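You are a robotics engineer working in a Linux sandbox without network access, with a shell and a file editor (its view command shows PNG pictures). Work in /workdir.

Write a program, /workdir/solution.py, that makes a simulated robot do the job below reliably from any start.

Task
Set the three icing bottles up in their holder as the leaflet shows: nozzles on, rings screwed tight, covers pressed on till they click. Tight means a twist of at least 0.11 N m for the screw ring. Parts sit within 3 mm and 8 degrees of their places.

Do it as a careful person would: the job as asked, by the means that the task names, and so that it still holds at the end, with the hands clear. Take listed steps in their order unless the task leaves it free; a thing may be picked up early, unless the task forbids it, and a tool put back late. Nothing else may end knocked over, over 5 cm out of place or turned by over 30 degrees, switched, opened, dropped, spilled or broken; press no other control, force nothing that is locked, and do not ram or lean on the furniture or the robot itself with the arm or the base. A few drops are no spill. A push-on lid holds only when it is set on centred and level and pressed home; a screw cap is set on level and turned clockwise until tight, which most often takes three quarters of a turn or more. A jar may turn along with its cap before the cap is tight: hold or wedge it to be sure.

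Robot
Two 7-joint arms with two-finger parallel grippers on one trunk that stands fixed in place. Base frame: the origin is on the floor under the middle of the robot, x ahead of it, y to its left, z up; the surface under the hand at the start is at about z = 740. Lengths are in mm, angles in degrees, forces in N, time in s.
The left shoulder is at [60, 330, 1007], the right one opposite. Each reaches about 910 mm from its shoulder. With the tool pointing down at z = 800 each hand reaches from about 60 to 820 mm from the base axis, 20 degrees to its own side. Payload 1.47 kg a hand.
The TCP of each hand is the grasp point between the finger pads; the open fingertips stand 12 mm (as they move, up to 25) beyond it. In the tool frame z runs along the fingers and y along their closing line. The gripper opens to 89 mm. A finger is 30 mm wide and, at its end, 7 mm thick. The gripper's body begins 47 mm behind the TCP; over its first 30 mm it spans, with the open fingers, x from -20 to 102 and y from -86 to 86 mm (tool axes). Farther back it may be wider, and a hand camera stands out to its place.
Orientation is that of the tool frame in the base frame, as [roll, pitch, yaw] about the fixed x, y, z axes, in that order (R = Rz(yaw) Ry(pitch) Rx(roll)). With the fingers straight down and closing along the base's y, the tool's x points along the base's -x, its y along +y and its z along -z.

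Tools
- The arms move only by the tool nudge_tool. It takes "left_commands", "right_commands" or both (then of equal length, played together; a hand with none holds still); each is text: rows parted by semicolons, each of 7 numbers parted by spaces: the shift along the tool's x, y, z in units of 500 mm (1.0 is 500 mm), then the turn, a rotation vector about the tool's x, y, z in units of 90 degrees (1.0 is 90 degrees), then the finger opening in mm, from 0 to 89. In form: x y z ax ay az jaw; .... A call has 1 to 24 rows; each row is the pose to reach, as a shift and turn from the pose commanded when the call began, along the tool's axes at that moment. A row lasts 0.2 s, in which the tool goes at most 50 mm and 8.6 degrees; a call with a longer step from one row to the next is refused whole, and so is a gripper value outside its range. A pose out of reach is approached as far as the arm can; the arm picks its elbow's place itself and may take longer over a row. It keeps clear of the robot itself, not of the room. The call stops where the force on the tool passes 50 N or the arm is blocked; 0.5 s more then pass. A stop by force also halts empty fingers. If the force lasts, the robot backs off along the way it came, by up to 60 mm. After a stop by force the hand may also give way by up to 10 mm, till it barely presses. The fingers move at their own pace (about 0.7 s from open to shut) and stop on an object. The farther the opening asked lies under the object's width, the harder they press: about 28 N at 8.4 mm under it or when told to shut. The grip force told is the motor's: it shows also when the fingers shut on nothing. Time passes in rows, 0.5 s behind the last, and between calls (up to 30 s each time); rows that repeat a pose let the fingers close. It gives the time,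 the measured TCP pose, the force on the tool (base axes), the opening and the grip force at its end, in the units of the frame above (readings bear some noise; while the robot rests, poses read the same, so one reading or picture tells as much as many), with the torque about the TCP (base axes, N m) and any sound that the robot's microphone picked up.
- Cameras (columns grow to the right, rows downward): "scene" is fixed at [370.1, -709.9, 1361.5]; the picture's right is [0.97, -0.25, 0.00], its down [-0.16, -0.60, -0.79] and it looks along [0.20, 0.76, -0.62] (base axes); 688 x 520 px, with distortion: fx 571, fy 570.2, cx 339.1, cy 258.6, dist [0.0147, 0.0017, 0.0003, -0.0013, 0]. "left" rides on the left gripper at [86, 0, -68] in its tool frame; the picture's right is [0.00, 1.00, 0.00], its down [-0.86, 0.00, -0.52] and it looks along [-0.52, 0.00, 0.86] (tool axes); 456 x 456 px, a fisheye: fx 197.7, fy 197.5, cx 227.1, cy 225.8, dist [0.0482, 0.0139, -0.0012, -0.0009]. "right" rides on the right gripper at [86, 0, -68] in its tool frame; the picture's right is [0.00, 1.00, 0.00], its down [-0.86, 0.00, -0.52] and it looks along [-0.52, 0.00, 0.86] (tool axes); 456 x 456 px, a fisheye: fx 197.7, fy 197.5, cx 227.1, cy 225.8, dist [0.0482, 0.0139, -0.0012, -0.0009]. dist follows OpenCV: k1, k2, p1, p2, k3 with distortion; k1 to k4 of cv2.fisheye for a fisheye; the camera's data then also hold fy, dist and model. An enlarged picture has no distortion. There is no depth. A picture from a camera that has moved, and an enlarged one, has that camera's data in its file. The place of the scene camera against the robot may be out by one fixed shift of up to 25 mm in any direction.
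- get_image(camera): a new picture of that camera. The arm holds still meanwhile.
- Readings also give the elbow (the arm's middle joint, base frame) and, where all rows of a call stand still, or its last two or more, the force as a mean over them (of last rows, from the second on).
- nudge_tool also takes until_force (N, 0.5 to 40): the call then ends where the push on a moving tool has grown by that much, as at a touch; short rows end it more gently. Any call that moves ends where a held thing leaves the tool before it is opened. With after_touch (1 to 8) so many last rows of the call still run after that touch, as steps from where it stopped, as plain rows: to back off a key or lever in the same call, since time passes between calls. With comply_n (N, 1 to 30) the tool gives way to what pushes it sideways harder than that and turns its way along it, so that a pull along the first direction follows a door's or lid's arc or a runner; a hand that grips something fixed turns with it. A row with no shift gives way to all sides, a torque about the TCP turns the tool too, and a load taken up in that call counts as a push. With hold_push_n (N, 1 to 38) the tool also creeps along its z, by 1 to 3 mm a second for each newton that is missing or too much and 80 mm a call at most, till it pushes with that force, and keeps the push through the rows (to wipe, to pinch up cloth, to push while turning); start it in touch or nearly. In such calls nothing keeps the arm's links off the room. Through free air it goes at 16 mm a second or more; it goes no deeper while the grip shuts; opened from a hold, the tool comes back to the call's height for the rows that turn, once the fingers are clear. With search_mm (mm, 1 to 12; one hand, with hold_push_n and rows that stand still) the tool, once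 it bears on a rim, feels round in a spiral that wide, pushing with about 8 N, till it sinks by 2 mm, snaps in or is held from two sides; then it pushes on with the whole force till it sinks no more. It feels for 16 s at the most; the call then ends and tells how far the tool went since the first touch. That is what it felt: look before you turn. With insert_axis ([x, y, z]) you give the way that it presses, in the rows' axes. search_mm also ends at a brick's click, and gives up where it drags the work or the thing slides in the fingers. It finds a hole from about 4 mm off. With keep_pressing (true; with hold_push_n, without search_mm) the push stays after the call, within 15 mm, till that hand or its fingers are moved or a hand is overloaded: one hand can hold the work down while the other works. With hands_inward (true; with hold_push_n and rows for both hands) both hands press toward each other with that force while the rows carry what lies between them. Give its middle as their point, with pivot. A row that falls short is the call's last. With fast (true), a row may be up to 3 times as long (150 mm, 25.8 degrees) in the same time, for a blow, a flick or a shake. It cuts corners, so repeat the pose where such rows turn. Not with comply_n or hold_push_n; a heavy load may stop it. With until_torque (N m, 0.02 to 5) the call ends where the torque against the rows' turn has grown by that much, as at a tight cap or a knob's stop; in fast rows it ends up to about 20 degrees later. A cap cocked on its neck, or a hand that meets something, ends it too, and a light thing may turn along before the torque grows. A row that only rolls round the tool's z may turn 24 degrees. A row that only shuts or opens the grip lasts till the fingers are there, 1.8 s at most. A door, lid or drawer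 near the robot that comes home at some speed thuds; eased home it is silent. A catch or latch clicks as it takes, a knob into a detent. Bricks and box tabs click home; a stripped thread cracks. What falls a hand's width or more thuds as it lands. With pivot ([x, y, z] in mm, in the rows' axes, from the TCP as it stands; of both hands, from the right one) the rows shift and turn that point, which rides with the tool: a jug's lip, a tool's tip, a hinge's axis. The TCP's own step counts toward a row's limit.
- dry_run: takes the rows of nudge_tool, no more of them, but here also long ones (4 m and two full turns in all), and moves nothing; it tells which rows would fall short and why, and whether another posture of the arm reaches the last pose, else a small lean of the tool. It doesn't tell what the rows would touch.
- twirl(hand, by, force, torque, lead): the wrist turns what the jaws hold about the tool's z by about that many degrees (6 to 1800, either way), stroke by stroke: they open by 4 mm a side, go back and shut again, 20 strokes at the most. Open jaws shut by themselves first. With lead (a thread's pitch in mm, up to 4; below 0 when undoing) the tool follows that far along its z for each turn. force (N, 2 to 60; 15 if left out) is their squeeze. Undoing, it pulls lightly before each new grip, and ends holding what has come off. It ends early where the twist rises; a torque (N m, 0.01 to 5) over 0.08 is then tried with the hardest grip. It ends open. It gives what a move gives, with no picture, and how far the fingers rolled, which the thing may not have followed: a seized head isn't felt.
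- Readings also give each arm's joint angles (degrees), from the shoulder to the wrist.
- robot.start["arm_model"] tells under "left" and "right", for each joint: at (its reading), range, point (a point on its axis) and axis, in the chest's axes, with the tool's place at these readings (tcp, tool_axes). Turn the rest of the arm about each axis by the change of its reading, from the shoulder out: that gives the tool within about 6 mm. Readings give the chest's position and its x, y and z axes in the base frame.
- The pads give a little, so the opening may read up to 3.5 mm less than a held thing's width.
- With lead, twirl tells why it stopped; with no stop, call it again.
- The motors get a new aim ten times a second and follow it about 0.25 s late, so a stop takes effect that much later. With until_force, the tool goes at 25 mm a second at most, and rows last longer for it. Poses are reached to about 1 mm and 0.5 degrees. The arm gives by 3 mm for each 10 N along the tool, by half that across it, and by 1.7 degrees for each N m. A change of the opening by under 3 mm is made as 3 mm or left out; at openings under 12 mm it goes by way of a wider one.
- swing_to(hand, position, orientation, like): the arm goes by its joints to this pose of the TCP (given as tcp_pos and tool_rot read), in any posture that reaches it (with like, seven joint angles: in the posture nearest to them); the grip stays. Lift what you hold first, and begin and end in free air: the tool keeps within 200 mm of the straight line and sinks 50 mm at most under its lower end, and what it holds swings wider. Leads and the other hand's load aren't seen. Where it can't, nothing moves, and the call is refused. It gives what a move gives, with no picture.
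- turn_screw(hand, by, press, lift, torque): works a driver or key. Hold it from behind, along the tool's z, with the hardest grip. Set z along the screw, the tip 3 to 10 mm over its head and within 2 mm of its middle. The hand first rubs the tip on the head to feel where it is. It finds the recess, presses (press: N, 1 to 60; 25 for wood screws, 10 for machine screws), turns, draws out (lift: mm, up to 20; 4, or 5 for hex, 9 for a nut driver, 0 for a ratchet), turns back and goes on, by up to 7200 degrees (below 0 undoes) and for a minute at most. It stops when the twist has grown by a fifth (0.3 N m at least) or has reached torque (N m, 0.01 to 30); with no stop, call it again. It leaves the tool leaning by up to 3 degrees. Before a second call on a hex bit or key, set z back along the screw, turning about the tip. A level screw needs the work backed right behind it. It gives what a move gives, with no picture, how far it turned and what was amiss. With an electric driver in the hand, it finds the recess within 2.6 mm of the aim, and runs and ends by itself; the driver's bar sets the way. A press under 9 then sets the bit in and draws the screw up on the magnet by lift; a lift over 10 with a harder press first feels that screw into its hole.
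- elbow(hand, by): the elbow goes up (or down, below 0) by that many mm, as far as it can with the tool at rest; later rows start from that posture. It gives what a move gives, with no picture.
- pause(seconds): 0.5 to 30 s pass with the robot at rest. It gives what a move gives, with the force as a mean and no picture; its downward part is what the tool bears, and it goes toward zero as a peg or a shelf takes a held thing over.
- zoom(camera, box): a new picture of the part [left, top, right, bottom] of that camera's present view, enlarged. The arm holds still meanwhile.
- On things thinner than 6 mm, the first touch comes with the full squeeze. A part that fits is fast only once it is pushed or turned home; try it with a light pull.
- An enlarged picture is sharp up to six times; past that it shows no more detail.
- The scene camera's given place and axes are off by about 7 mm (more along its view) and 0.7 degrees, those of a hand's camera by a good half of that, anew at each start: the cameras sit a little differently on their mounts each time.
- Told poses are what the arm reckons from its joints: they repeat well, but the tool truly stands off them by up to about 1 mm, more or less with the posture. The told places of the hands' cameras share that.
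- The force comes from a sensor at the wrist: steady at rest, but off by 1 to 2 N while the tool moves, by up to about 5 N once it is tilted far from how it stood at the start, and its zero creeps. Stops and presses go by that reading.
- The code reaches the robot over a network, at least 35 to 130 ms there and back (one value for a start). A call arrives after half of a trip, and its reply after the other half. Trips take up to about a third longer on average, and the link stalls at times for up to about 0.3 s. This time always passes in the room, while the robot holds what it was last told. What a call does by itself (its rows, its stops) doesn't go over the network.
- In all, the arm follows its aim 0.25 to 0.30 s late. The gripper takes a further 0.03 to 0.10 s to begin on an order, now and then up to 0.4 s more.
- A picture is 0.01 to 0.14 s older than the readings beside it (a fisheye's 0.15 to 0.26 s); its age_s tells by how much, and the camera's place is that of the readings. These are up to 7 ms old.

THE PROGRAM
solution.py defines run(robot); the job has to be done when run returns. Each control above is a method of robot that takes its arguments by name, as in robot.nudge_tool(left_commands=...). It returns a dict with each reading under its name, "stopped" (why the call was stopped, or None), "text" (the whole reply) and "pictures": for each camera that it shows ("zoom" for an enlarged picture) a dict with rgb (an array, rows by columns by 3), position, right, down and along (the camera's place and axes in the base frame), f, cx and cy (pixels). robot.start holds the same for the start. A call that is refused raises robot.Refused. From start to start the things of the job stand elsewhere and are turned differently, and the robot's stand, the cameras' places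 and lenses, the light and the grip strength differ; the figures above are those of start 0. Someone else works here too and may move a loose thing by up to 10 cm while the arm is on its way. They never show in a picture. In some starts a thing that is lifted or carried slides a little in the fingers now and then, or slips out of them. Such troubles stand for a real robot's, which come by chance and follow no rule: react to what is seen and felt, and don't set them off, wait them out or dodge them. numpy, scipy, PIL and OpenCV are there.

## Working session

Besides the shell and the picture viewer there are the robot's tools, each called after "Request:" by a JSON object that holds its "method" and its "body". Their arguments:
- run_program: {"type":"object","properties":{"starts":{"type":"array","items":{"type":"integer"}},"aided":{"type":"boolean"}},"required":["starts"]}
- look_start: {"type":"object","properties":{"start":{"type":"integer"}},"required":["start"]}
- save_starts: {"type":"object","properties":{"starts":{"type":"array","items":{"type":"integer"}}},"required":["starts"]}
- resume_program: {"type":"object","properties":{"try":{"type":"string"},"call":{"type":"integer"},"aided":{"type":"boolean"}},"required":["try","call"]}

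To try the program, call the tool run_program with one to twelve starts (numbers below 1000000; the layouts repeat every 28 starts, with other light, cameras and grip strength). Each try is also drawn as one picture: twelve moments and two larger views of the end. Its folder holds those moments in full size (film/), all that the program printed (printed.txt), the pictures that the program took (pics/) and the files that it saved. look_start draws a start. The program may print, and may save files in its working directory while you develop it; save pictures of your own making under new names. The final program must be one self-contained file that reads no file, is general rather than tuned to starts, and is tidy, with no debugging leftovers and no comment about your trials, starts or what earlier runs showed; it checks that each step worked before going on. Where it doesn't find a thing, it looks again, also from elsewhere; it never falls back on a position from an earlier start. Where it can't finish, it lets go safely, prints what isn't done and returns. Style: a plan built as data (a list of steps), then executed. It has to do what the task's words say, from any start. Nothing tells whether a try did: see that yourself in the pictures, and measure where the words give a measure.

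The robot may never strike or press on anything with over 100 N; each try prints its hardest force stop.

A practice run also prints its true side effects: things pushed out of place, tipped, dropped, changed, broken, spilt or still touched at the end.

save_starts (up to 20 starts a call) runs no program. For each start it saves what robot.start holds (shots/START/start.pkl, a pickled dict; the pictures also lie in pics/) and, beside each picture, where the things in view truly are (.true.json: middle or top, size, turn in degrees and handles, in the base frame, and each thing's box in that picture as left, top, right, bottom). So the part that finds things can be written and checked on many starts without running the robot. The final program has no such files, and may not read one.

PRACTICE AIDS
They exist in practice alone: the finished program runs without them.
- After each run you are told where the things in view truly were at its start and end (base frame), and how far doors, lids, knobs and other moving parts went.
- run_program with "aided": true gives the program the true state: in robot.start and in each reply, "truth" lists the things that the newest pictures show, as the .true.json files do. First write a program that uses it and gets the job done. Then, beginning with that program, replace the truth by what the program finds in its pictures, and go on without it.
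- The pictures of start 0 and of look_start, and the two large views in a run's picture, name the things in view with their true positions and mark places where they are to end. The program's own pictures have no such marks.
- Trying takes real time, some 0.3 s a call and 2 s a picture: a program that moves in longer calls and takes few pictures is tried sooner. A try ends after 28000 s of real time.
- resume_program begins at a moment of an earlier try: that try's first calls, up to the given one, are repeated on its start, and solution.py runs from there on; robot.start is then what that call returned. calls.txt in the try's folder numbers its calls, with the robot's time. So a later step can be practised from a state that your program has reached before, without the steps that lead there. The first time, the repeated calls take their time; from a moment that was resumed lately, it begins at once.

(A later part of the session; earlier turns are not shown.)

Request:
{"method": "run_program", "body": {"starts": [133,134,135,136,137,138,139,140,141,142,143,144], "aided": true}}

```text
start 133: the program ran to its end; ended at 988 s after 617 calls; force stops 0; side effects: none; picture: runs/033_start133/film.png
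truly, at the start (base frame, mm): bottle holder middle [403.0, 26.0, 755.0], turned 165.0 degrees; icing bottle middle [411.0, 185.0, 791.0], turned -33.0 degrees; round nozzle middle [498.0, 225.0, 758.0], turned 31.0 degrees; icing bottle middle [569.0, 248.0, 791.0], turned -152.0 degrees; star nozzle middle [661.0, 164.0, 759.0], turned 15.0 degrees; icing bottle middle [659.0, 23.0, 791.0], turned 97.0 degrees; grass nozzle middle [666.0, 330.0, 756.0], turned -88.0 degrees; screw ring middle [426.0, -165.0, 753.0], turned 7.0 degrees; nozzle cover middle [674.0, 101.0, 756.0], turned 79.0 degrees; screw ring middle [586.0, -53.0, 753.0], turned -161.0 degrees; nozzle cover middle [656.0, -113.0, 756.0], turned 157.0 degrees; screw ring middle [526.0, -185.0, 753.0], turned 16.0 degrees; nozzle cover middle [586.0, 70.0, 756.0], turned 118.0 degrees; stitch wheel middle [518.0, -278.0, 763.0], turned -90.0 degrees; wavy wheel middle [608.0, -278.0, 763.0], turned -90.0 degrees; stitch wheel middle [698.0, -278.0, 763.0], turned -90.0 degrees
truly, at the end (base frame, mm): bottle holder middle [403.0, 25.0, 755.0], turned 165.0 degrees; icing bottle middle [485.0, 3.0, 797.0], turned -174.0 degrees; round nozzle middle [485.0, 3.0, 856.0], turned -126.0 degrees; icing bottle middle [403.0, 24.0, 797.0], turned -39.0 degrees; star nozzle middle [403.0, 24.0, 857.0], turned -126.0 degrees; icing bottle middle [321.0, 47.0, 797.0], turned -11.0 degrees; grass nozzle middle [321.0, 48.0, 854.0], turned -165.0 degrees; screw ring middle [485.0, 3.0, 836.0], turned 151.0 degrees; nozzle cover middle [485.0, 3.0, 864.0], turned 97.0 degrees; screw ring middle [403.0, 24.0, 836.0], turned 65.0 degrees; nozzle cover middle [403.0, 24.0, 864.0], turned -86.0 degrees;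 screw ring middle [321.0, 47.0, 836.0], turned 164.0 degrees; nozzle cover middle [321.0, 47.0, 864.0], turned -159.0 degrees; folded blue t-shirt middle [538.0, 520.0, 771.0], turned -89.0 degrees; folded blue t-shirt middle [548.0, 524.0, 750.0], turned -91.0 degrees; edge wheel middle [518.0, -362.0, 763.0], turned -90.0 degrees
All done.

start 134: the program ran to its end; ended at 945 s after 649 calls; force stops 0; side effects: none; picture: runs/033_start134/film.png
truly, at the start (base frame, mm): bottle holder middle [659.0, -17.0, 755.0], turned -92.0 degrees; icing bottle middle [525.0, 262.0, 791.0], turned -76.0 degrees; round nozzle middle [496.0, 99.0, 758.0], turned -139.0 degrees; icing bottle middle [749.0, 199.0, 791.0], turned 88.0 degrees; star nozzle middle [755.0, -41.0, 759.0], turned -5.0 degrees; icing bottle middle [572.0, 32.0, 791.0], turned 175.0 degrees; grass nozzle middle [450.0, 190.0, 756.0], turned 82.0 degrees; screw ring middle [365.0, -112.0, 753.0], turned -101.0 degrees; nozzle cover middle [747.0, -243.0, 756.0], turned -46.0 degrees; screw ring middle [774.0, 45.0, 753.0], turned -128.0 degrees; nozzle cover middle [578.0, -207.0, 756.0], turned 77.0 degrees; screw ring middle [436.0, 4.0, 753.0], turned -20.0 degrees; nozzle cover middle [510.0, -114.0, 756.0], turned -88.0 degrees; folded blue t-shirt middle [588.0, 471.0, 771.0], turned -89.0 degrees; folded blue t-shirt middle [598.0, 475.0, 750.0], turned -91.0 degrees; stitch wheel middle [568.0, -328.0, 763.0], turned -90.0 degrees
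truly, at the end (base frame, mm): bottle holder middle [658.0, -27.0, 755.0], turned -93.0 degrees; icing bottle middle [663.0, 58.0, 797.0], turned -145.0 degrees; round nozzle middle [663.0, 58.0, 856.0], turned 172.0 degrees; icing bottle middle [658.0, -27.0, 797.0], turned -99.0 degrees; icing bottle middle [654.0, -111.0, 797.0], turned 47.0 degrees; grass nozzle middle [654.0, -111.0, 854.0], turned -90.0 degrees; screw ring middle [663.0, 58.0, 836.0], turned 118.0 degrees; nozzle cover middle [663.0, 58.0, 864.0], turned 138.0 degrees; screw ring middle [658.0, -27.0, 836.0], turned 74.0 degrees; nozzle cover middle [658.0, -27.0, 864.0], turned -84.0 degrees; screw ring middle [654.0, -111.0, 836.0], turned -179.0 degrees; nozzle cover middle [654.0, -111.0, 864.0], turned -166.0 degrees; folded blue t-shirt middle [588.0, 471.0, 771.0], turned -89.0 degrees; edge wheel middle [568.0, -412.0, 763.0], turned -90.0 degrees; folded blue t-shirt middle [598.0, 475.0, 750.0], turned -91.0 degrees; stitch wheel middle [568.0, -328.0, 763.0], turned -90.0 degrees
truly, parts that move: light switch rocker turns from -7 (shut) to 7 (open) degrees: 7 at the start, 7 to 7 on the way, 7 at the end
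mount red round: the round nozzle is not where it was
All done.

start 135: the program ran to its end; ended at 956 s after 632 calls; force stops 0; side effects: none; picture: runs/033_start135/film.png
truly, at the start (base frame, mm): bottle holder middle [598.0, 65.0, 755.0], turned -90.0 degrees; icing bottle middle [534.0, 275.0, 791.0], turned 149.0 degrees; round nozzle middle [636.0, 275.0, 758.0], turned 170.0 degrees; icing bottle middle [691.0, 141.0, 791.0], turned -74.0 degrees; star nozzle middle [482.0, 200.0, 759.0], turned 117.0 degrees; icing bottle middle [415.0, 57.0, 791.0], turned 123.0 degrees; grass nozzle middle [481.0, 2.0, 756.0], turned 154.0 degrees; screw ring middle [422.0, -155.0, 753.0], turned -156.0 degrees; nozzle cover middle [369.0, -46.0, 756.0], turned 84.0 degrees; screw ring middle [609.0, -147.0, 753.0], turned -153.0 degrees; nozzle cover middle [480.0, -83.0, 756.0], turned 84.0 degrees; screw ring middle [699.0, -67.0, 753.0], turned -80.0 degrees; nozzle cover middle [698.0, -2.0, 756.0], turned -6.0 degrees; folded blue t-shirt middle [538.0, 521.0, 771.0], turned -89.0 degrees; folded blue t-shirt middle [548.0, 525.0, 750.0], turned -91.0 degrees; stitch wheel middle [518.0, -278.0, 763.0], turned -90.0 degrees
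truly, at the end (base frame, mm): bottle holder middle [598.0, 64.0, 755.0], turned -90.0 degrees; icing bottle middle [599.0, 150.0, 797.0], turned -20.0 degrees; round nozzle middle [598.0, 149.0, 856.0], turned 60.0 degrees; icing bottle middle [598.0, 65.0, 797.0], turned 116.0 degrees; star nozzle middle [597.0, 65.0, 857.0], turned -97.0 degrees; icing bottle middle [597.0, -20.0, 797.0], turned -49.0 degrees; grass nozzle middle [597.0, -21.0, 854.0], turned -49.0 degrees; screw ring middle [599.0, 150.0, 836.0], turned 45.0 degrees; nozzle cover middle [599.0, 150.0, 864.0], turned 157.0 degrees; screw ring middle [598.0, 65.0, 836.0], turned 67.0 degrees; nozzle cover middle [598.0, 65.0, 864.0], turned -161.0 degrees; screw ring middle [597.0, -20.0, 836.0], turned 152.0 degrees; nozzle cover middle [597.0, -20.0, 864.0], turned -63.0 degrees; folded blue t-shirt middle [538.0, 521.0, 771.0], turned -89.0 degrees; folded blue t-shirt middle [548.0, 525.0, 750.0], turned -91.0 degrees; edge wheel middle [518.0, -362.0, 763.0], turned -90.0 degrees
All done.

start 136: the program ran to its end; ended at 1089 s after 710 calls; force stops 0; side effects: none; picture: runs/033_start136/film.png
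truly, at the start (base frame, mm): bottle holder middle [595.0, -22.0, 755.0], turned -88.0 degrees; icing bottle middle [698.0, 94.0, 791.0], turned 62.0 degrees; round nozzle middle [374.0, 190.0, 758.0], turned -78.0 degrees; icing bottle middle [545.0, 164.0, 791.0], turned -106.0 degrees; star nozzle middle [711.0, -23.0, 759.0], turned 128.0 degrees; icing bottle middle [494.0, -32.0, 791.0], turned -176.0 degrees; grass nozzle middle [460.0, 172.0, 756.0], turned 66.0 degrees; screw ring middle [371.0, -68.0, 753.0], turned 102.0 degrees; nozzle cover middle [740.0, -101.0, 756.0], turned 88.0 degrees; screw ring middle [671.0, -217.0, 753.0], turned -56.0 degrees; nozzle cover middle [688.0, -128.0, 756.0], turned 95.0 degrees; screw ring middle [571.0, -215.0, 753.0], turned -170.0 degrees; nozzle cover middle [302.0, -124.0, 756.0], turned 1.0 degrees; folded blue t-shirt middle [538.0, 421.0, 771.0], turned -89.0 degrees; stitch wheel middle [518.0, -378.0, 763.0], turned -90.0 degrees; folded blue t-shirt middle [548.0, 425.0, 750.0], turned -91.0 degrees
truly, at the end (base frame, mm): bottle holder middle [594.0, -22.0, 755.0], turned -88.0 degrees; icing bottle middle [592.0, 62.0, 797.0], turned -93.0 degrees; round nozzle middle [592.0, 62.0, 856.0], turned 171.0 degrees; icing bottle middle [595.0, -22.0, 797.0], turned -3.0 degrees; star nozzle middle [595.0, -23.0, 857.0], turned 51.0 degrees; icing bottle middle [598.0, -107.0, 797.0], turned 136.0 degrees; grass nozzle middle [598.0, -107.0, 854.0], turned -11.0 degrees; screw ring middle [592.0, 62.0, 836.0], turned 6.0 degrees; nozzle cover middle [592.0, 62.0, 864.0], turned 174.0 degrees; screw ring middle [595.0, -22.0, 836.0], turned 106.0 degrees; nozzle cover middle [595.0, -22.0, 864.0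], turned 172.0 degrees; screw ring middle [598.0, -107.0, 836.0], turned 22.0 degrees; nozzle cover middle [598.0, -107.0, 864.0], turned 34.0 degrees; edge wheel middle [518.0, -462.0, 763.0], turned -90.0 degrees; folded blue t-shirt middle [538.0, 421.0, 771.0], turned -89.0 degrees; stitch wheel middle [518.0, -378.0, 763.0], turned -90.0 degrees
mount blue star: the star nozzle can't be put down from this grip
mount green cover: the green cover is not in the fingers as it should be
All done.

start 137: the program ran to its end; ended at 881 s after 568 calls; force stops 0; side effects: none; picture: runs/033_start137/film.png
truly, at the start (base frame, mm): bottle holder middle [588.0, 9.0, 755.0], turned -86.0 degrees; icing bottle middle [601.0, 190.0, 791.0], turned 119.0 degrees; round nozzle middle [532.0, -190.0, 758.0], turned -176.0 degrees; icing bottle middle [521.0, 194.0, 791.0], turned 101.0 degrees; star nozzle middle [486.0, 52.0, 759.0], turned 113.0 degrees; icing bottle middle [752.0, 240.0, 791.0], turned -15.0 degrees; grass nozzle middle [385.0, 31.0, 756.0], turned -36.0 degrees; screw ring middle [637.0, -227.0, 753.0], turned 16.0 degrees; nozzle cover middle [396.0, -154.0, 756.0], turned -77.0 degrees; screw ring middle [681.0, 74.0, 753.0], turned -119.0 degrees; nozzle cover middle [679.0, 5.0, 756.0], turned -100.0 degrees; screw ring middle [327.0, -232.0, 753.0], turned 103.0 degrees; nozzle cover middle [483.0, -52.0, 756.0], turned -73.0 degrees; folded blue t-shirt middle [538.0, 470.0, 771.0], turned -89.0 degrees; stitch wheel middle [518.0, -328.0, 763.0], turned -90.0 degrees; folded blue t-shirt middle [548.0, 474.0, 750.0], turned -91.0 degrees
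truly, at the end (base frame, mm): bottle holder middle [590.0, 9.0, 755.0], turned -86.0 degrees; icing bottle middle [585.0, 93.0, 797.0], turned -49.0 degrees; round nozzle middle [585.0, 92.0, 856.0], turned 91.0 degrees; icing bottle middle [590.0, 8.0, 797.0], turned -124.0 degrees; star nozzle middle [589.0, 8.0, 857.0], turned -68.0 degrees; icing bottle middle [596.0, -76.0, 797.0], turned 167.0 degrees; grass nozzle middle [596.0, -75.0, 854.0], turned -155.0 degrees; screw ring middle [585.0, 93.0, 836.0], turned -136.0 degrees; nozzle cover middle [585.0, 93.0, 864.0], turned 173.0 degrees; screw ring middle [590.0, 8.0, 836.0], turned 45.0 degrees; nozzle cover middle [590.0, 8.0, 864.0], turned 40.0 degrees; screw ring middle [596.0, -76.0, 836.0], turned -25.0 degrees; nozzle cover middle [596.0, -76.0, 864.0], turned -153.0 degrees; folded blue t-shirt middle [538.0, 470.0, 771.0], turned -89.0 degrees; edge wheel middle [518.0, -412.0, 763.0], turned -90.0 degrees; folded blue t-shirt middle [548.0, 474.0, 750.0], turned -91.0 degrees
mount blue cover: the blue cover is not in the fingers as it should be
All done.

start 138: the program ran to its end; ended at 1444 s after 941 calls; force stops 0; side effects: none; picture: runs/033_start138/film.png
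truly, at the start (base frame, mm): bottle holder middle [737.0, 89.0, 755.0], turned 5.0 degrees; icing bottle middle [616.0, 306.0, 791.0], turned 87.0 degrees; round nozzle middle [812.0, 286.0, 758.0], turned 129.0 degrees; icing bottle middle [530.0, 206.0, 791.0], turned -171.0 degrees; star nozzle middle [619.0, 218.0, 759.0], turned -55.0 degrees; icing bottle middle [522.0, 132.0, 791.0], turned 150.0 degrees; grass nozzle middle [557.0, 335.0, 756.0], turned -118.0 degrees; screw ring middle [757.0, 205.0, 753.0], turned 19.0 degrees; nozzle cover middle [546.0, 27.0, 756.0], turned -33.0 degrees; screw ring middle [468.0, 1.0, 753.0], turned -155.0 degrees; nozzle cover middle [751.0, -158.0, 756.0], turned 96.0 degrees; screw ring middle [601.0, -76.0, 753.0], turned -16.0 degrees; nozzle cover middle [495.0, -160.0, 756.0], turned 99.0 degrees; stitch wheel middle [618.0, -278.0, 763.0], turned -90.0 degrees; wavy wheel middle [708.0, -278.0, 763.0], turned -90.0 degrees; edge wheel middle [618.0, -362.0, 763.0], turned -90.0 degrees
truly, at the end (base frame, mm): bottle holder middle [735.0, 89.0, 755.0], turned 4.0 degrees; icing bottle middle [652.0, 82.0, 797.0], turned -24.0 degrees; round nozzle middle [652.0, 82.0, 856.0], turned -28.0 degrees; icing bottle middle [736.0, 88.0, 797.0], turned 168.0 degrees; star nozzle middle [736.0, 88.0, 857.0], turned -122.0 degrees; icing bottle middle [821.0, 96.0, 797.0], turned 116.0 degrees; grass nozzle middle [821.0, 96.0, 854.0], turned 51.0 degrees; screw ring middle [652.0, 82.0, 836.0], turned -92.0 degrees; nozzle cover middle [652.0, 82.0, 864.0], turned 158.0 degrees; screw ring middle [736.0, 88.0, 836.0], turned 110.0 degrees; nozzle cover middle [736.0, 88.0, 864.0], turned -91.0 degrees; screw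 ring middle [821.0, 96.0, 836.0], turned -54.0 degrees; nozzle cover middle [821.0, 96.0, 864.0], turned 133.0 degrees; folded blue t-shirt middle [638.0, 521.0, 771.0], turned -89.0 degrees
truly, parts that move: light switch rocker turns from -7 (shut) to 7 (open) degrees: 7 at the start, 7 to 7 on the way, 7 at the end
screw green ring: the green ring stands too high
mount green cover: the green cover can't be put down from this grip
All done.

start 139: the program ran to its end; ended at 1053 s after 657 calls; force stops 0; side effects: none; picture: runs/033_start139/film.png
truly, at the start (base frame, mm): bottle holder middle [531.0, 14.0, 755.0], turned 154.0 degrees; icing bottle middle [576.0, 171.0, 791.0], turned 112.0 degrees; round nozzle middle [700.0, 141.0, 758.0], turned 85.0 degrees; icing bottle middle [407.0, 186.0, 791.0], turned -138.0 degrees; star nozzle middle [645.0, 194.0, 759.0], turned 150.0 degrees; icing bottle middle [724.0, 243.0, 791.0], turned 116.0 degrees; grass nozzle middle [740.0, 74.0, 756.0], turned -135.0 degrees; screw ring middle [702.0, -89.0, 753.0], turned 104.0 degrees; nozzle cover middle [739.0, -185.0, 756.0], turned -19.0 degrees; screw ring middle [535.0, -168.0, 753.0], turned 147.0 degrees; nozzle cover middle [515.0, -242.0, 756.0], turned -116.0 degrees; screw ring middle [772.0, -104.0, 753.0], turned 20.0 degrees; nozzle cover middle [631.0, -200.0, 756.0], turned -6.0 degrees; stitch wheel middle [568.0, -328.0, 763.0], turned -90.0 degrees; edge wheel middle [568.0, -412.0, 763.0], turned -90.0 degrees; wavy wheel middle [658.0, -328.0, 763.0], turned -90.0 degrees
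truly, at the end (base frame, mm): bottle holder middle [529.0, 13.0, 755.0], turned 154.0 degrees; icing bottle middle [605.0, -24.0, 797.0], turned -125.0 degrees; round nozzle middle [605.0, -24.0, 856.0], turned -62.0 degrees; icing bottle middle [529.0, 12.0, 797.0], turned 65.0 degrees; star nozzle middle [529.0, 12.0, 857.0], turned -22.0 degrees; icing bottle middle [453.0, 50.0, 797.0], turned -17.0 degrees; grass nozzle middle [453.0, 49.0, 854.0], turned 77.0 degrees; screw ring middle [605.0, -24.0, 836.0], turned -93.0 degrees; nozzle cover middle [605.0, -24.0, 864.0], turned 158.0 degrees; screw ring middle [529.0, 12.0, 836.0], turned -85.0 degrees; nozzle cover middle [529.0, 12.0, 864.0], turned -107.0 degrees; screw ring middle [453.0, 50.0, 836.0], turned 36.0 degrees; nozzle cover middle [453.0, 50.0, 864.0], turned 163.0 degrees; folded blue t-shirt middle [588.0, 471.0, 771.0], turned -89.0 degrees; edge wheel middle [568.0, -412.0, 763.0], turned -90.0 degrees; folded blue t-shirt middle [598.0, 475.0, 750.0], turned -91.0 degrees
truly, parts that move: light switch rocker turns from -7 (shut) to 7 (open) degrees: 7 at the start, 7 to 7 on the way, 7 at the end
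mount red ring: the red ring is not where it was
All done.

start 140: the program ran to its end; ended at 881 s after 581 calls; force stops 0; side effects: none; picture: runs/033_start140/film.png
truly, at the start (base frame, mm): bottle holder middle [583.0, -33.0, 755.0], turned -77.0 degrees; icing bottle middle [702.0, -19.0, 791.0], turned 134.0 degrees; round nozzle middle [406.0, -76.0, 758.0], turned -54.0 degrees; icing bottle middle [716.0, 154.0, 791.0], turned 59.0 degrees; star nozzle middle [470.0, 100.0, 759.0], turned -79.0 degrees; icing bottle middle [359.0, 27.0, 791.0], turned 150.0 degrees; grass nozzle middle [517.0, 227.0, 756.0], turned 128.0 degrees; screw ring middle [418.0, -331.0, 753.0], turned -176.0 degrees; nozzle cover middle [680.0, -254.0, 756.0], turned -167.0 degrees; screw ring middle [591.0, -225.0, 753.0], turned 128.0 degrees; nozzle cover middle [707.0, -172.0, 756.0], turned 127.0 degrees; screw ring middle [430.0, -216.0, 753.0], turned 11.0 degrees; nozzle cover middle [456.0, -135.0, 756.0], turned 103.0 degrees; stitch wheel middle [518.0, -378.0, 763.0], turned -90.0 degrees; folded blue t-shirt middle [538.0, 421.0, 771.0], turned -89.0 degrees; wavy wheel middle [608.0, -378.0, 763.0], turned -90.0 degrees
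truly, at the end (base frame, mm): bottle holder middle [584.0, -32.0, 755.0], turned -77.0 degrees; icing bottle middle [565.0, 51.0, 797.0], turned -41.0 degrees; round nozzle middle [565.0, 51.0, 856.0], turned 116.0 degrees; icing bottle middle [584.0, -32.0, 797.0], turned -161.0 degrees; star nozzle middle [584.0, -32.0, 857.0], turned 154.0 degrees; icing bottle middle [603.0, -115.0, 797.0], turned -22.0 degrees; grass nozzle middle [603.0, -115.0, 854.0], turned -44.0 degrees; screw ring middle [565.0, 51.0, 836.0], turned -21.0 degrees; nozzle cover middle [565.0, 51.0, 864.0], turned 145.0 degrees; screw ring middle [584.0, -32.0, 836.0], turned 88.0 degrees; nozzle cover middle [584.0, -32.0, 864.0], turned -85.0 degrees; screw ring middle [603.0, -115.0, 836.0], turned -162.0 degrees; nozzle cover middle [603.0, -115.0, 864.0], turned -160.0 degrees; edge wheel middle [518.0, -462.0, 763.0], turned -90.0 degrees; folded blue t-shirt middle [538.0, 421.0, 771.0], turned -89.0 degrees; stitch wheel middle [518.0, -378.0, 763.0], turned -90.0 degrees
mount red bottle: the blue bottle is not where it was
All done.

start 141: the program ran to its end; ended at 992 s after 672 calls; force stops 0; side effects: none; picture: runs/033_start141/film.png
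truly, at the start (base frame, mm): bottle holder middle [648.0, -85.0, 755.0], turned -90.0 degrees; icing bottle middle [353.0, 107.0, 791.0], turned 120.0 degrees; round nozzle middle [471.0, 150.0, 758.0], turned -74.0 degrees; icing bottle middle [566.0, 88.0, 791.0], turned 111.0 degrees; star nozzle middle [775.0, -10.0, 759.0], turned 76.0 degrees; icing bottle middle [764.0, 117.0, 791.0], turned 53.0 degrees; grass nozzle middle [661.0, -310.0, 756.0], turned 64.0 degrees; screw ring middle [521.0, -125.0, 753.0], turned -102.0 degrees; nozzle cover middle [466.0, -279.0, 756.0], turned 154.0 degrees; screw ring middle [496.0, -210.0, 753.0], turned 84.0 degrees; nozzle cover middle [479.0, 60.0, 756.0], turned -154.0 degrees; screw ring middle [768.0, -69.0, 753.0], turned -102.0 degrees; nozzle cover middle [558.0, -232.0, 756.0], turned 69.0 degrees; stitch wheel middle [568.0, -428.0, 763.0], turned -90.0 degrees; wavy wheel middle [658.0, -428.0, 763.0], turned -90.0 degrees; edge wheel middle [568.0, -512.0, 763.0], turned -90.0 degrees
truly, at the end (base frame, mm): bottle holder middle [646.0, -86.0, 755.0], turned -91.0 degrees; icing bottle middle [647.0, -2.0, 797.0], turned -97.0 degrees; round nozzle middle [647.0, -2.0, 856.0], turned -165.0 degrees; icing bottle middle [646.0, -86.0, 797.0], turned -60.0 degrees; star nozzle middle [646.0, -86.0, 857.0], turned -90.0 degrees; icing bottle middle [646.0, -171.0, 797.0], turned -130.0 degrees; grass nozzle middle [646.0, -171.0, 854.0], turned -119.0 degrees; screw ring middle [647.0, -2.0, 836.0], turned 85.0 degrees; nozzle cover middle [647.0, -2.0, 864.0], turned 151.0 degrees; screw ring middle [646.0, -86.0, 836.0], turned -16.0 degrees; nozzle cover middle [646.0, -86.0, 864.0], turned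 -156.0 degrees; screw ring middle [646.0, -171.0, 836.0], turned 106.0 degrees; nozzle cover middle [646.0, -171.0, 864.0], turned 103.0 degrees; edge wheel middle [568.0, -512.0, 763.0], turned -90.0 degrees; stitch wheel middle [568.0, -428.0, 763.0], turned -90.0 degrees; folded blue t-shirt middle [588.0, 371.0, 771.0], turned -89.0 degrees
mount blue bottle: the blue bottle is not in the fingers as it should be
All done.

start 142: the program ran to its end; ended at 912 s after 602 calls; force stops 0; side effects: none; picture: runs/033_start142/film.png
truly, at the start (base frame, mm): bottle holder middle [607.0, 10.0, 755.0], turned -89.0 degrees; icing bottle middle [691.0, 41.0, 791.0], turned 84.0 degrees; round nozzle middle [422.0, 203.0, 758.0], turned -37.0 degrees; icing bottle middle [730.0, 272.0, 791.0], turned -16.0 degrees; star nozzle middle [700.0, 188.0, 759.0], turned -66.0 degrees; icing bottle middle [510.0, 193.0, 791.0], turned -31.0 degrees; grass nozzle middle [612.0, 227.0, 756.0], turned -58.0 degrees; screw ring middle [496.0, -239.0, 753.0], turned -87.0 degrees; nozzle cover middle [495.0, -120.0, 756.0], turned 19.0 degrees; screw ring middle [468.0, 42.0, 753.0], turned 149.0 degrees; nozzle cover middle [708.0, -82.0, 756.0], turned -116.0 degrees; screw ring middle [409.0, -111.0, 753.0], turned -90.0 degrees; nozzle cover middle [702.0, -209.0, 756.0], turned 158.0 degrees; folded blue t-shirt middle [538.0, 471.0, 771.0], turned -89.0 degrees; stitch wheel middle [518.0, -328.0, 763.0], turned -90.0 degrees; folded blue t-shirt middle [548.0, 475.0, 750.0], turned -91.0 degrees
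truly, at the end (base frame, mm): bottle holder middle [604.0, 10.0, 755.0], turned -88.0 degrees; icing bottle middle [600.0, 95.0, 797.0], turned -67.0 degrees; round nozzle middle [600.0, 95.0, 856.0], turned 138.0 degrees; icing bottle middle [604.0, 10.0, 797.0], turned 82.0 degrees; star nozzle middle [604.0, 10.0, 857.0], turned 1.0 degrees; icing bottle middle [607.0, -75.0, 797.0], turned 162.0 degrees; grass nozzle middle [608.0, -75.0, 854.0], turned 149.0 degrees; screw ring middle [600.0, 95.0, 836.0], turned 121.0 degrees; nozzle cover middle [600.0, 95.0, 864.0], turned -160.0 degrees; screw ring middle [604.0, 10.0, 836.0], turned -54.0 degrees; nozzle cover middle [604.0, 10.0, 864.0], turned 176.0 degrees; screw ring middle [607.0, -75.0, 836.0], turned -154.0 degrees; nozzle cover middle [607.0, -75.0, 864.0], turned -174.0 degrees; folded blue t-shirt middle [538.0, 471.0, 771.0], turned -89.0 degrees; edge wheel middle [518.0, -412.0, 763.0], turned -90.0 degrees; folded blue t-shirt middle [548.0, 475.0, 750.0], turned -91.0 degrees
truly, parts that move: light switch rocker turns from -7 (shut) to 7 (open) degrees: 7 at the start, 7 to 7 on the way, 7 at the end
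mount red round: the round nozzle is not where it was
All done.

start 143: the program ran to its end; ended at 1231 s after 800 calls; force stops 0; side effects: none; picture: runs/033_start143/film.png
truly, at the start (base frame, mm): bottle holder middle [593.0, -41.0, 755.0], turned -93.0 degrees; icing bottle middle [689.0, 213.0, 791.0], turned 19.0 degrees; round nozzle middle [489.0, 25.0, 758.0], turned -41.0 degrees; icing bottle middle [407.0, 160.0, 791.0], turned 35.0 degrees; star nozzle middle [732.0, 121.0, 759.0], turned 113.0 degrees; icing bottle middle [496.0, 176.0, 791.0], turned -34.0 degrees; grass nozzle middle [578.0, 135.0, 756.0], turned 172.0 degrees; screw ring middle [718.0, -19.0, 753.0], turned -26.0 degrees; nozzle cover middle [725.0, -100.0, 756.0], turned -67.0 degrees; screw ring middle [562.0, -217.0, 753.0], turned -54.0 degrees; nozzle cover middle [480.0, -129.0, 756.0], turned 129.0 degrees; screw ring middle [428.0, 78.0, 753.0], turned -179.0 degrees; nozzle cover middle [376.0, -92.0, 756.0], turned -19.0 degrees; folded blue t-shirt middle [538.0, 421.0, 771.0], turned -89.0 degrees; folded blue t-shirt middle [548.0, 425.0, 750.0], turned -91.0 degrees; stitch wheel middle [518.0, -378.0, 763.0], turned -90.0 degrees
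truly, at the end (base frame, mm): bottle holder middle [595.0, -40.0, 755.0], turned -94.0 degrees; icing bottle middle [601.0, 44.0, 797.0], turned -105.0 degrees; round nozzle middle [600.0, 44.0, 856.0], turned 76.0 degrees; icing bottle middle [595.0, -41.0, 797.0], turned -89.0 degrees; star nozzle middle [595.0, -41.0, 857.0], turned -55.0 degrees; icing bottle middle [590.0, -124.0, 797.0], turned -178.0 degrees; grass nozzle middle [590.0, -124.0, 854.0], turned 64.0 degrees; screw ring middle [601.0, 44.0, 836.0], turned -99.0 degrees; nozzle cover middle [601.0, 44.0, 864.0], turned 137.0 degrees; screw ring middle [595.0, -41.0, 836.0], turned 139.0 degrees; nozzle cover middle [595.0, -41.0, 864.0], turned -123.0 degrees; screw ring middle [590.0, -124.0, 836.0], turned 6.0 degrees; nozzle cover middle [590.0, -124.0, 864.0], turned -173.0 degrees; edge wheel middle [518.0, -462.0, 763.0], turned -90.0 degrees; folded blue t-shirt middle [538.0, 421.0, 771.0], turned -89.0 degrees; stitch wheel middle [518.0, -378.0, 763.0], turned -90.0 degrees
truly, parts that move: light switch rocker turns from -7 (shut) to 7 (open) degrees: 7 at the start, 7 to 7 on the way, 7 at the end
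mount red round: the round nozzle is not in the fingers as it should be
mount green grass: the grass nozzle is not in the fingers as it should be
mount green grass: the grass nozzle is not in the fingers as it should be
All done.

start 144: the program ran to its end; ended at 1092 s after 733 calls; force stops 0; side effects: none; picture: runs/033_start144/film.png
truly, at the start (base frame, mm): bottle holder middle [658.0, 4.0, 755.0], turned -88.0 degrees; icing bottle middle [410.0, -47.0, 791.0], turned -120.0 degrees; round nozzle middle [750.0, 83.0, 758.0], turned 97.0 degrees; icing bottle middle [432.0, 43.0, 791.0], turned 81.0 degrees; star nozzle middle [502.0, 256.0, 759.0], turned 63.0 degrees; icing bottle middle [742.0, 189.0, 791.0], turned 73.0 degrees; grass nozzle middle [456.0, 175.0, 756.0], turned 86.0 degrees; screw ring middle [556.0, -235.0, 753.0], turned -127.0 degrees; nozzle cover middle [549.0, -89.0, 756.0], turned 66.0 degrees; screw ring middle [769.0, -201.0, 753.0], turned 19.0 degrees; nozzle cover middle [471.0, -140.0, 756.0], turned 8.0 degrees; screw ring middle [567.0, 45.0, 753.0], turned -142.0 degrees; nozzle cover middle [637.0, -186.0, 756.0], turned 169.0 degrees; stitch wheel middle [568.0, -328.0, 763.0], turned -90.0 degrees; edge wheel middle [568.0, -412.0, 763.0], turned -90.0 degrees; wavy wheel middle [658.0, -328.0, 763.0], turned -90.0 degrees
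truly, at the end (base frame, mm): bottle holder middle [657.0, 6.0, 755.0], turned -86.0 degrees; icing bottle middle [651.0, 91.0, 797.0], turned 179.0 degrees; round nozzle middle [651.0, 90.0, 856.0], turned -27.0 degrees; icing bottle middle [657.0, 7.0, 797.0], turned -149.0 degrees; star nozzle middle [657.0, 7.0, 857.0], turned -95.0 degrees; icing bottle middle [663.0, -79.0, 797.0], turned -73.0 degrees; grass nozzle middle [663.0, -79.0, 854.0], turned 7.0 degrees; screw ring middle [651.0, 91.0, 836.0], turned 81.0 degrees; nozzle cover middle [651.0, 91.0, 864.0], turned 162.0 degrees; screw ring middle [657.0, 7.0, 836.0], turned -109.0 degrees; nozzle cover middle [657.0, 7.0, 864.0], turned -138.0 degrees; screw ring middle [663.0, -79.0, 836.0], turned -110.0 degrees; nozzle cover middle [663.0, -79.0, 864.0], turned -34.0 degrees; folded blue t-shirt middle [588.0, 471.0, 771.0], turned -89.0 degrees; edge wheel middle [568.0, -412.0, 763.0], turned -90.0 degrees; folded blue t-shirt middle [598.0, 475.0, 750.0], turned -91.0 degrees
mount blue bottle: the blue bottle is not in the fingers as it should be
All done.
```

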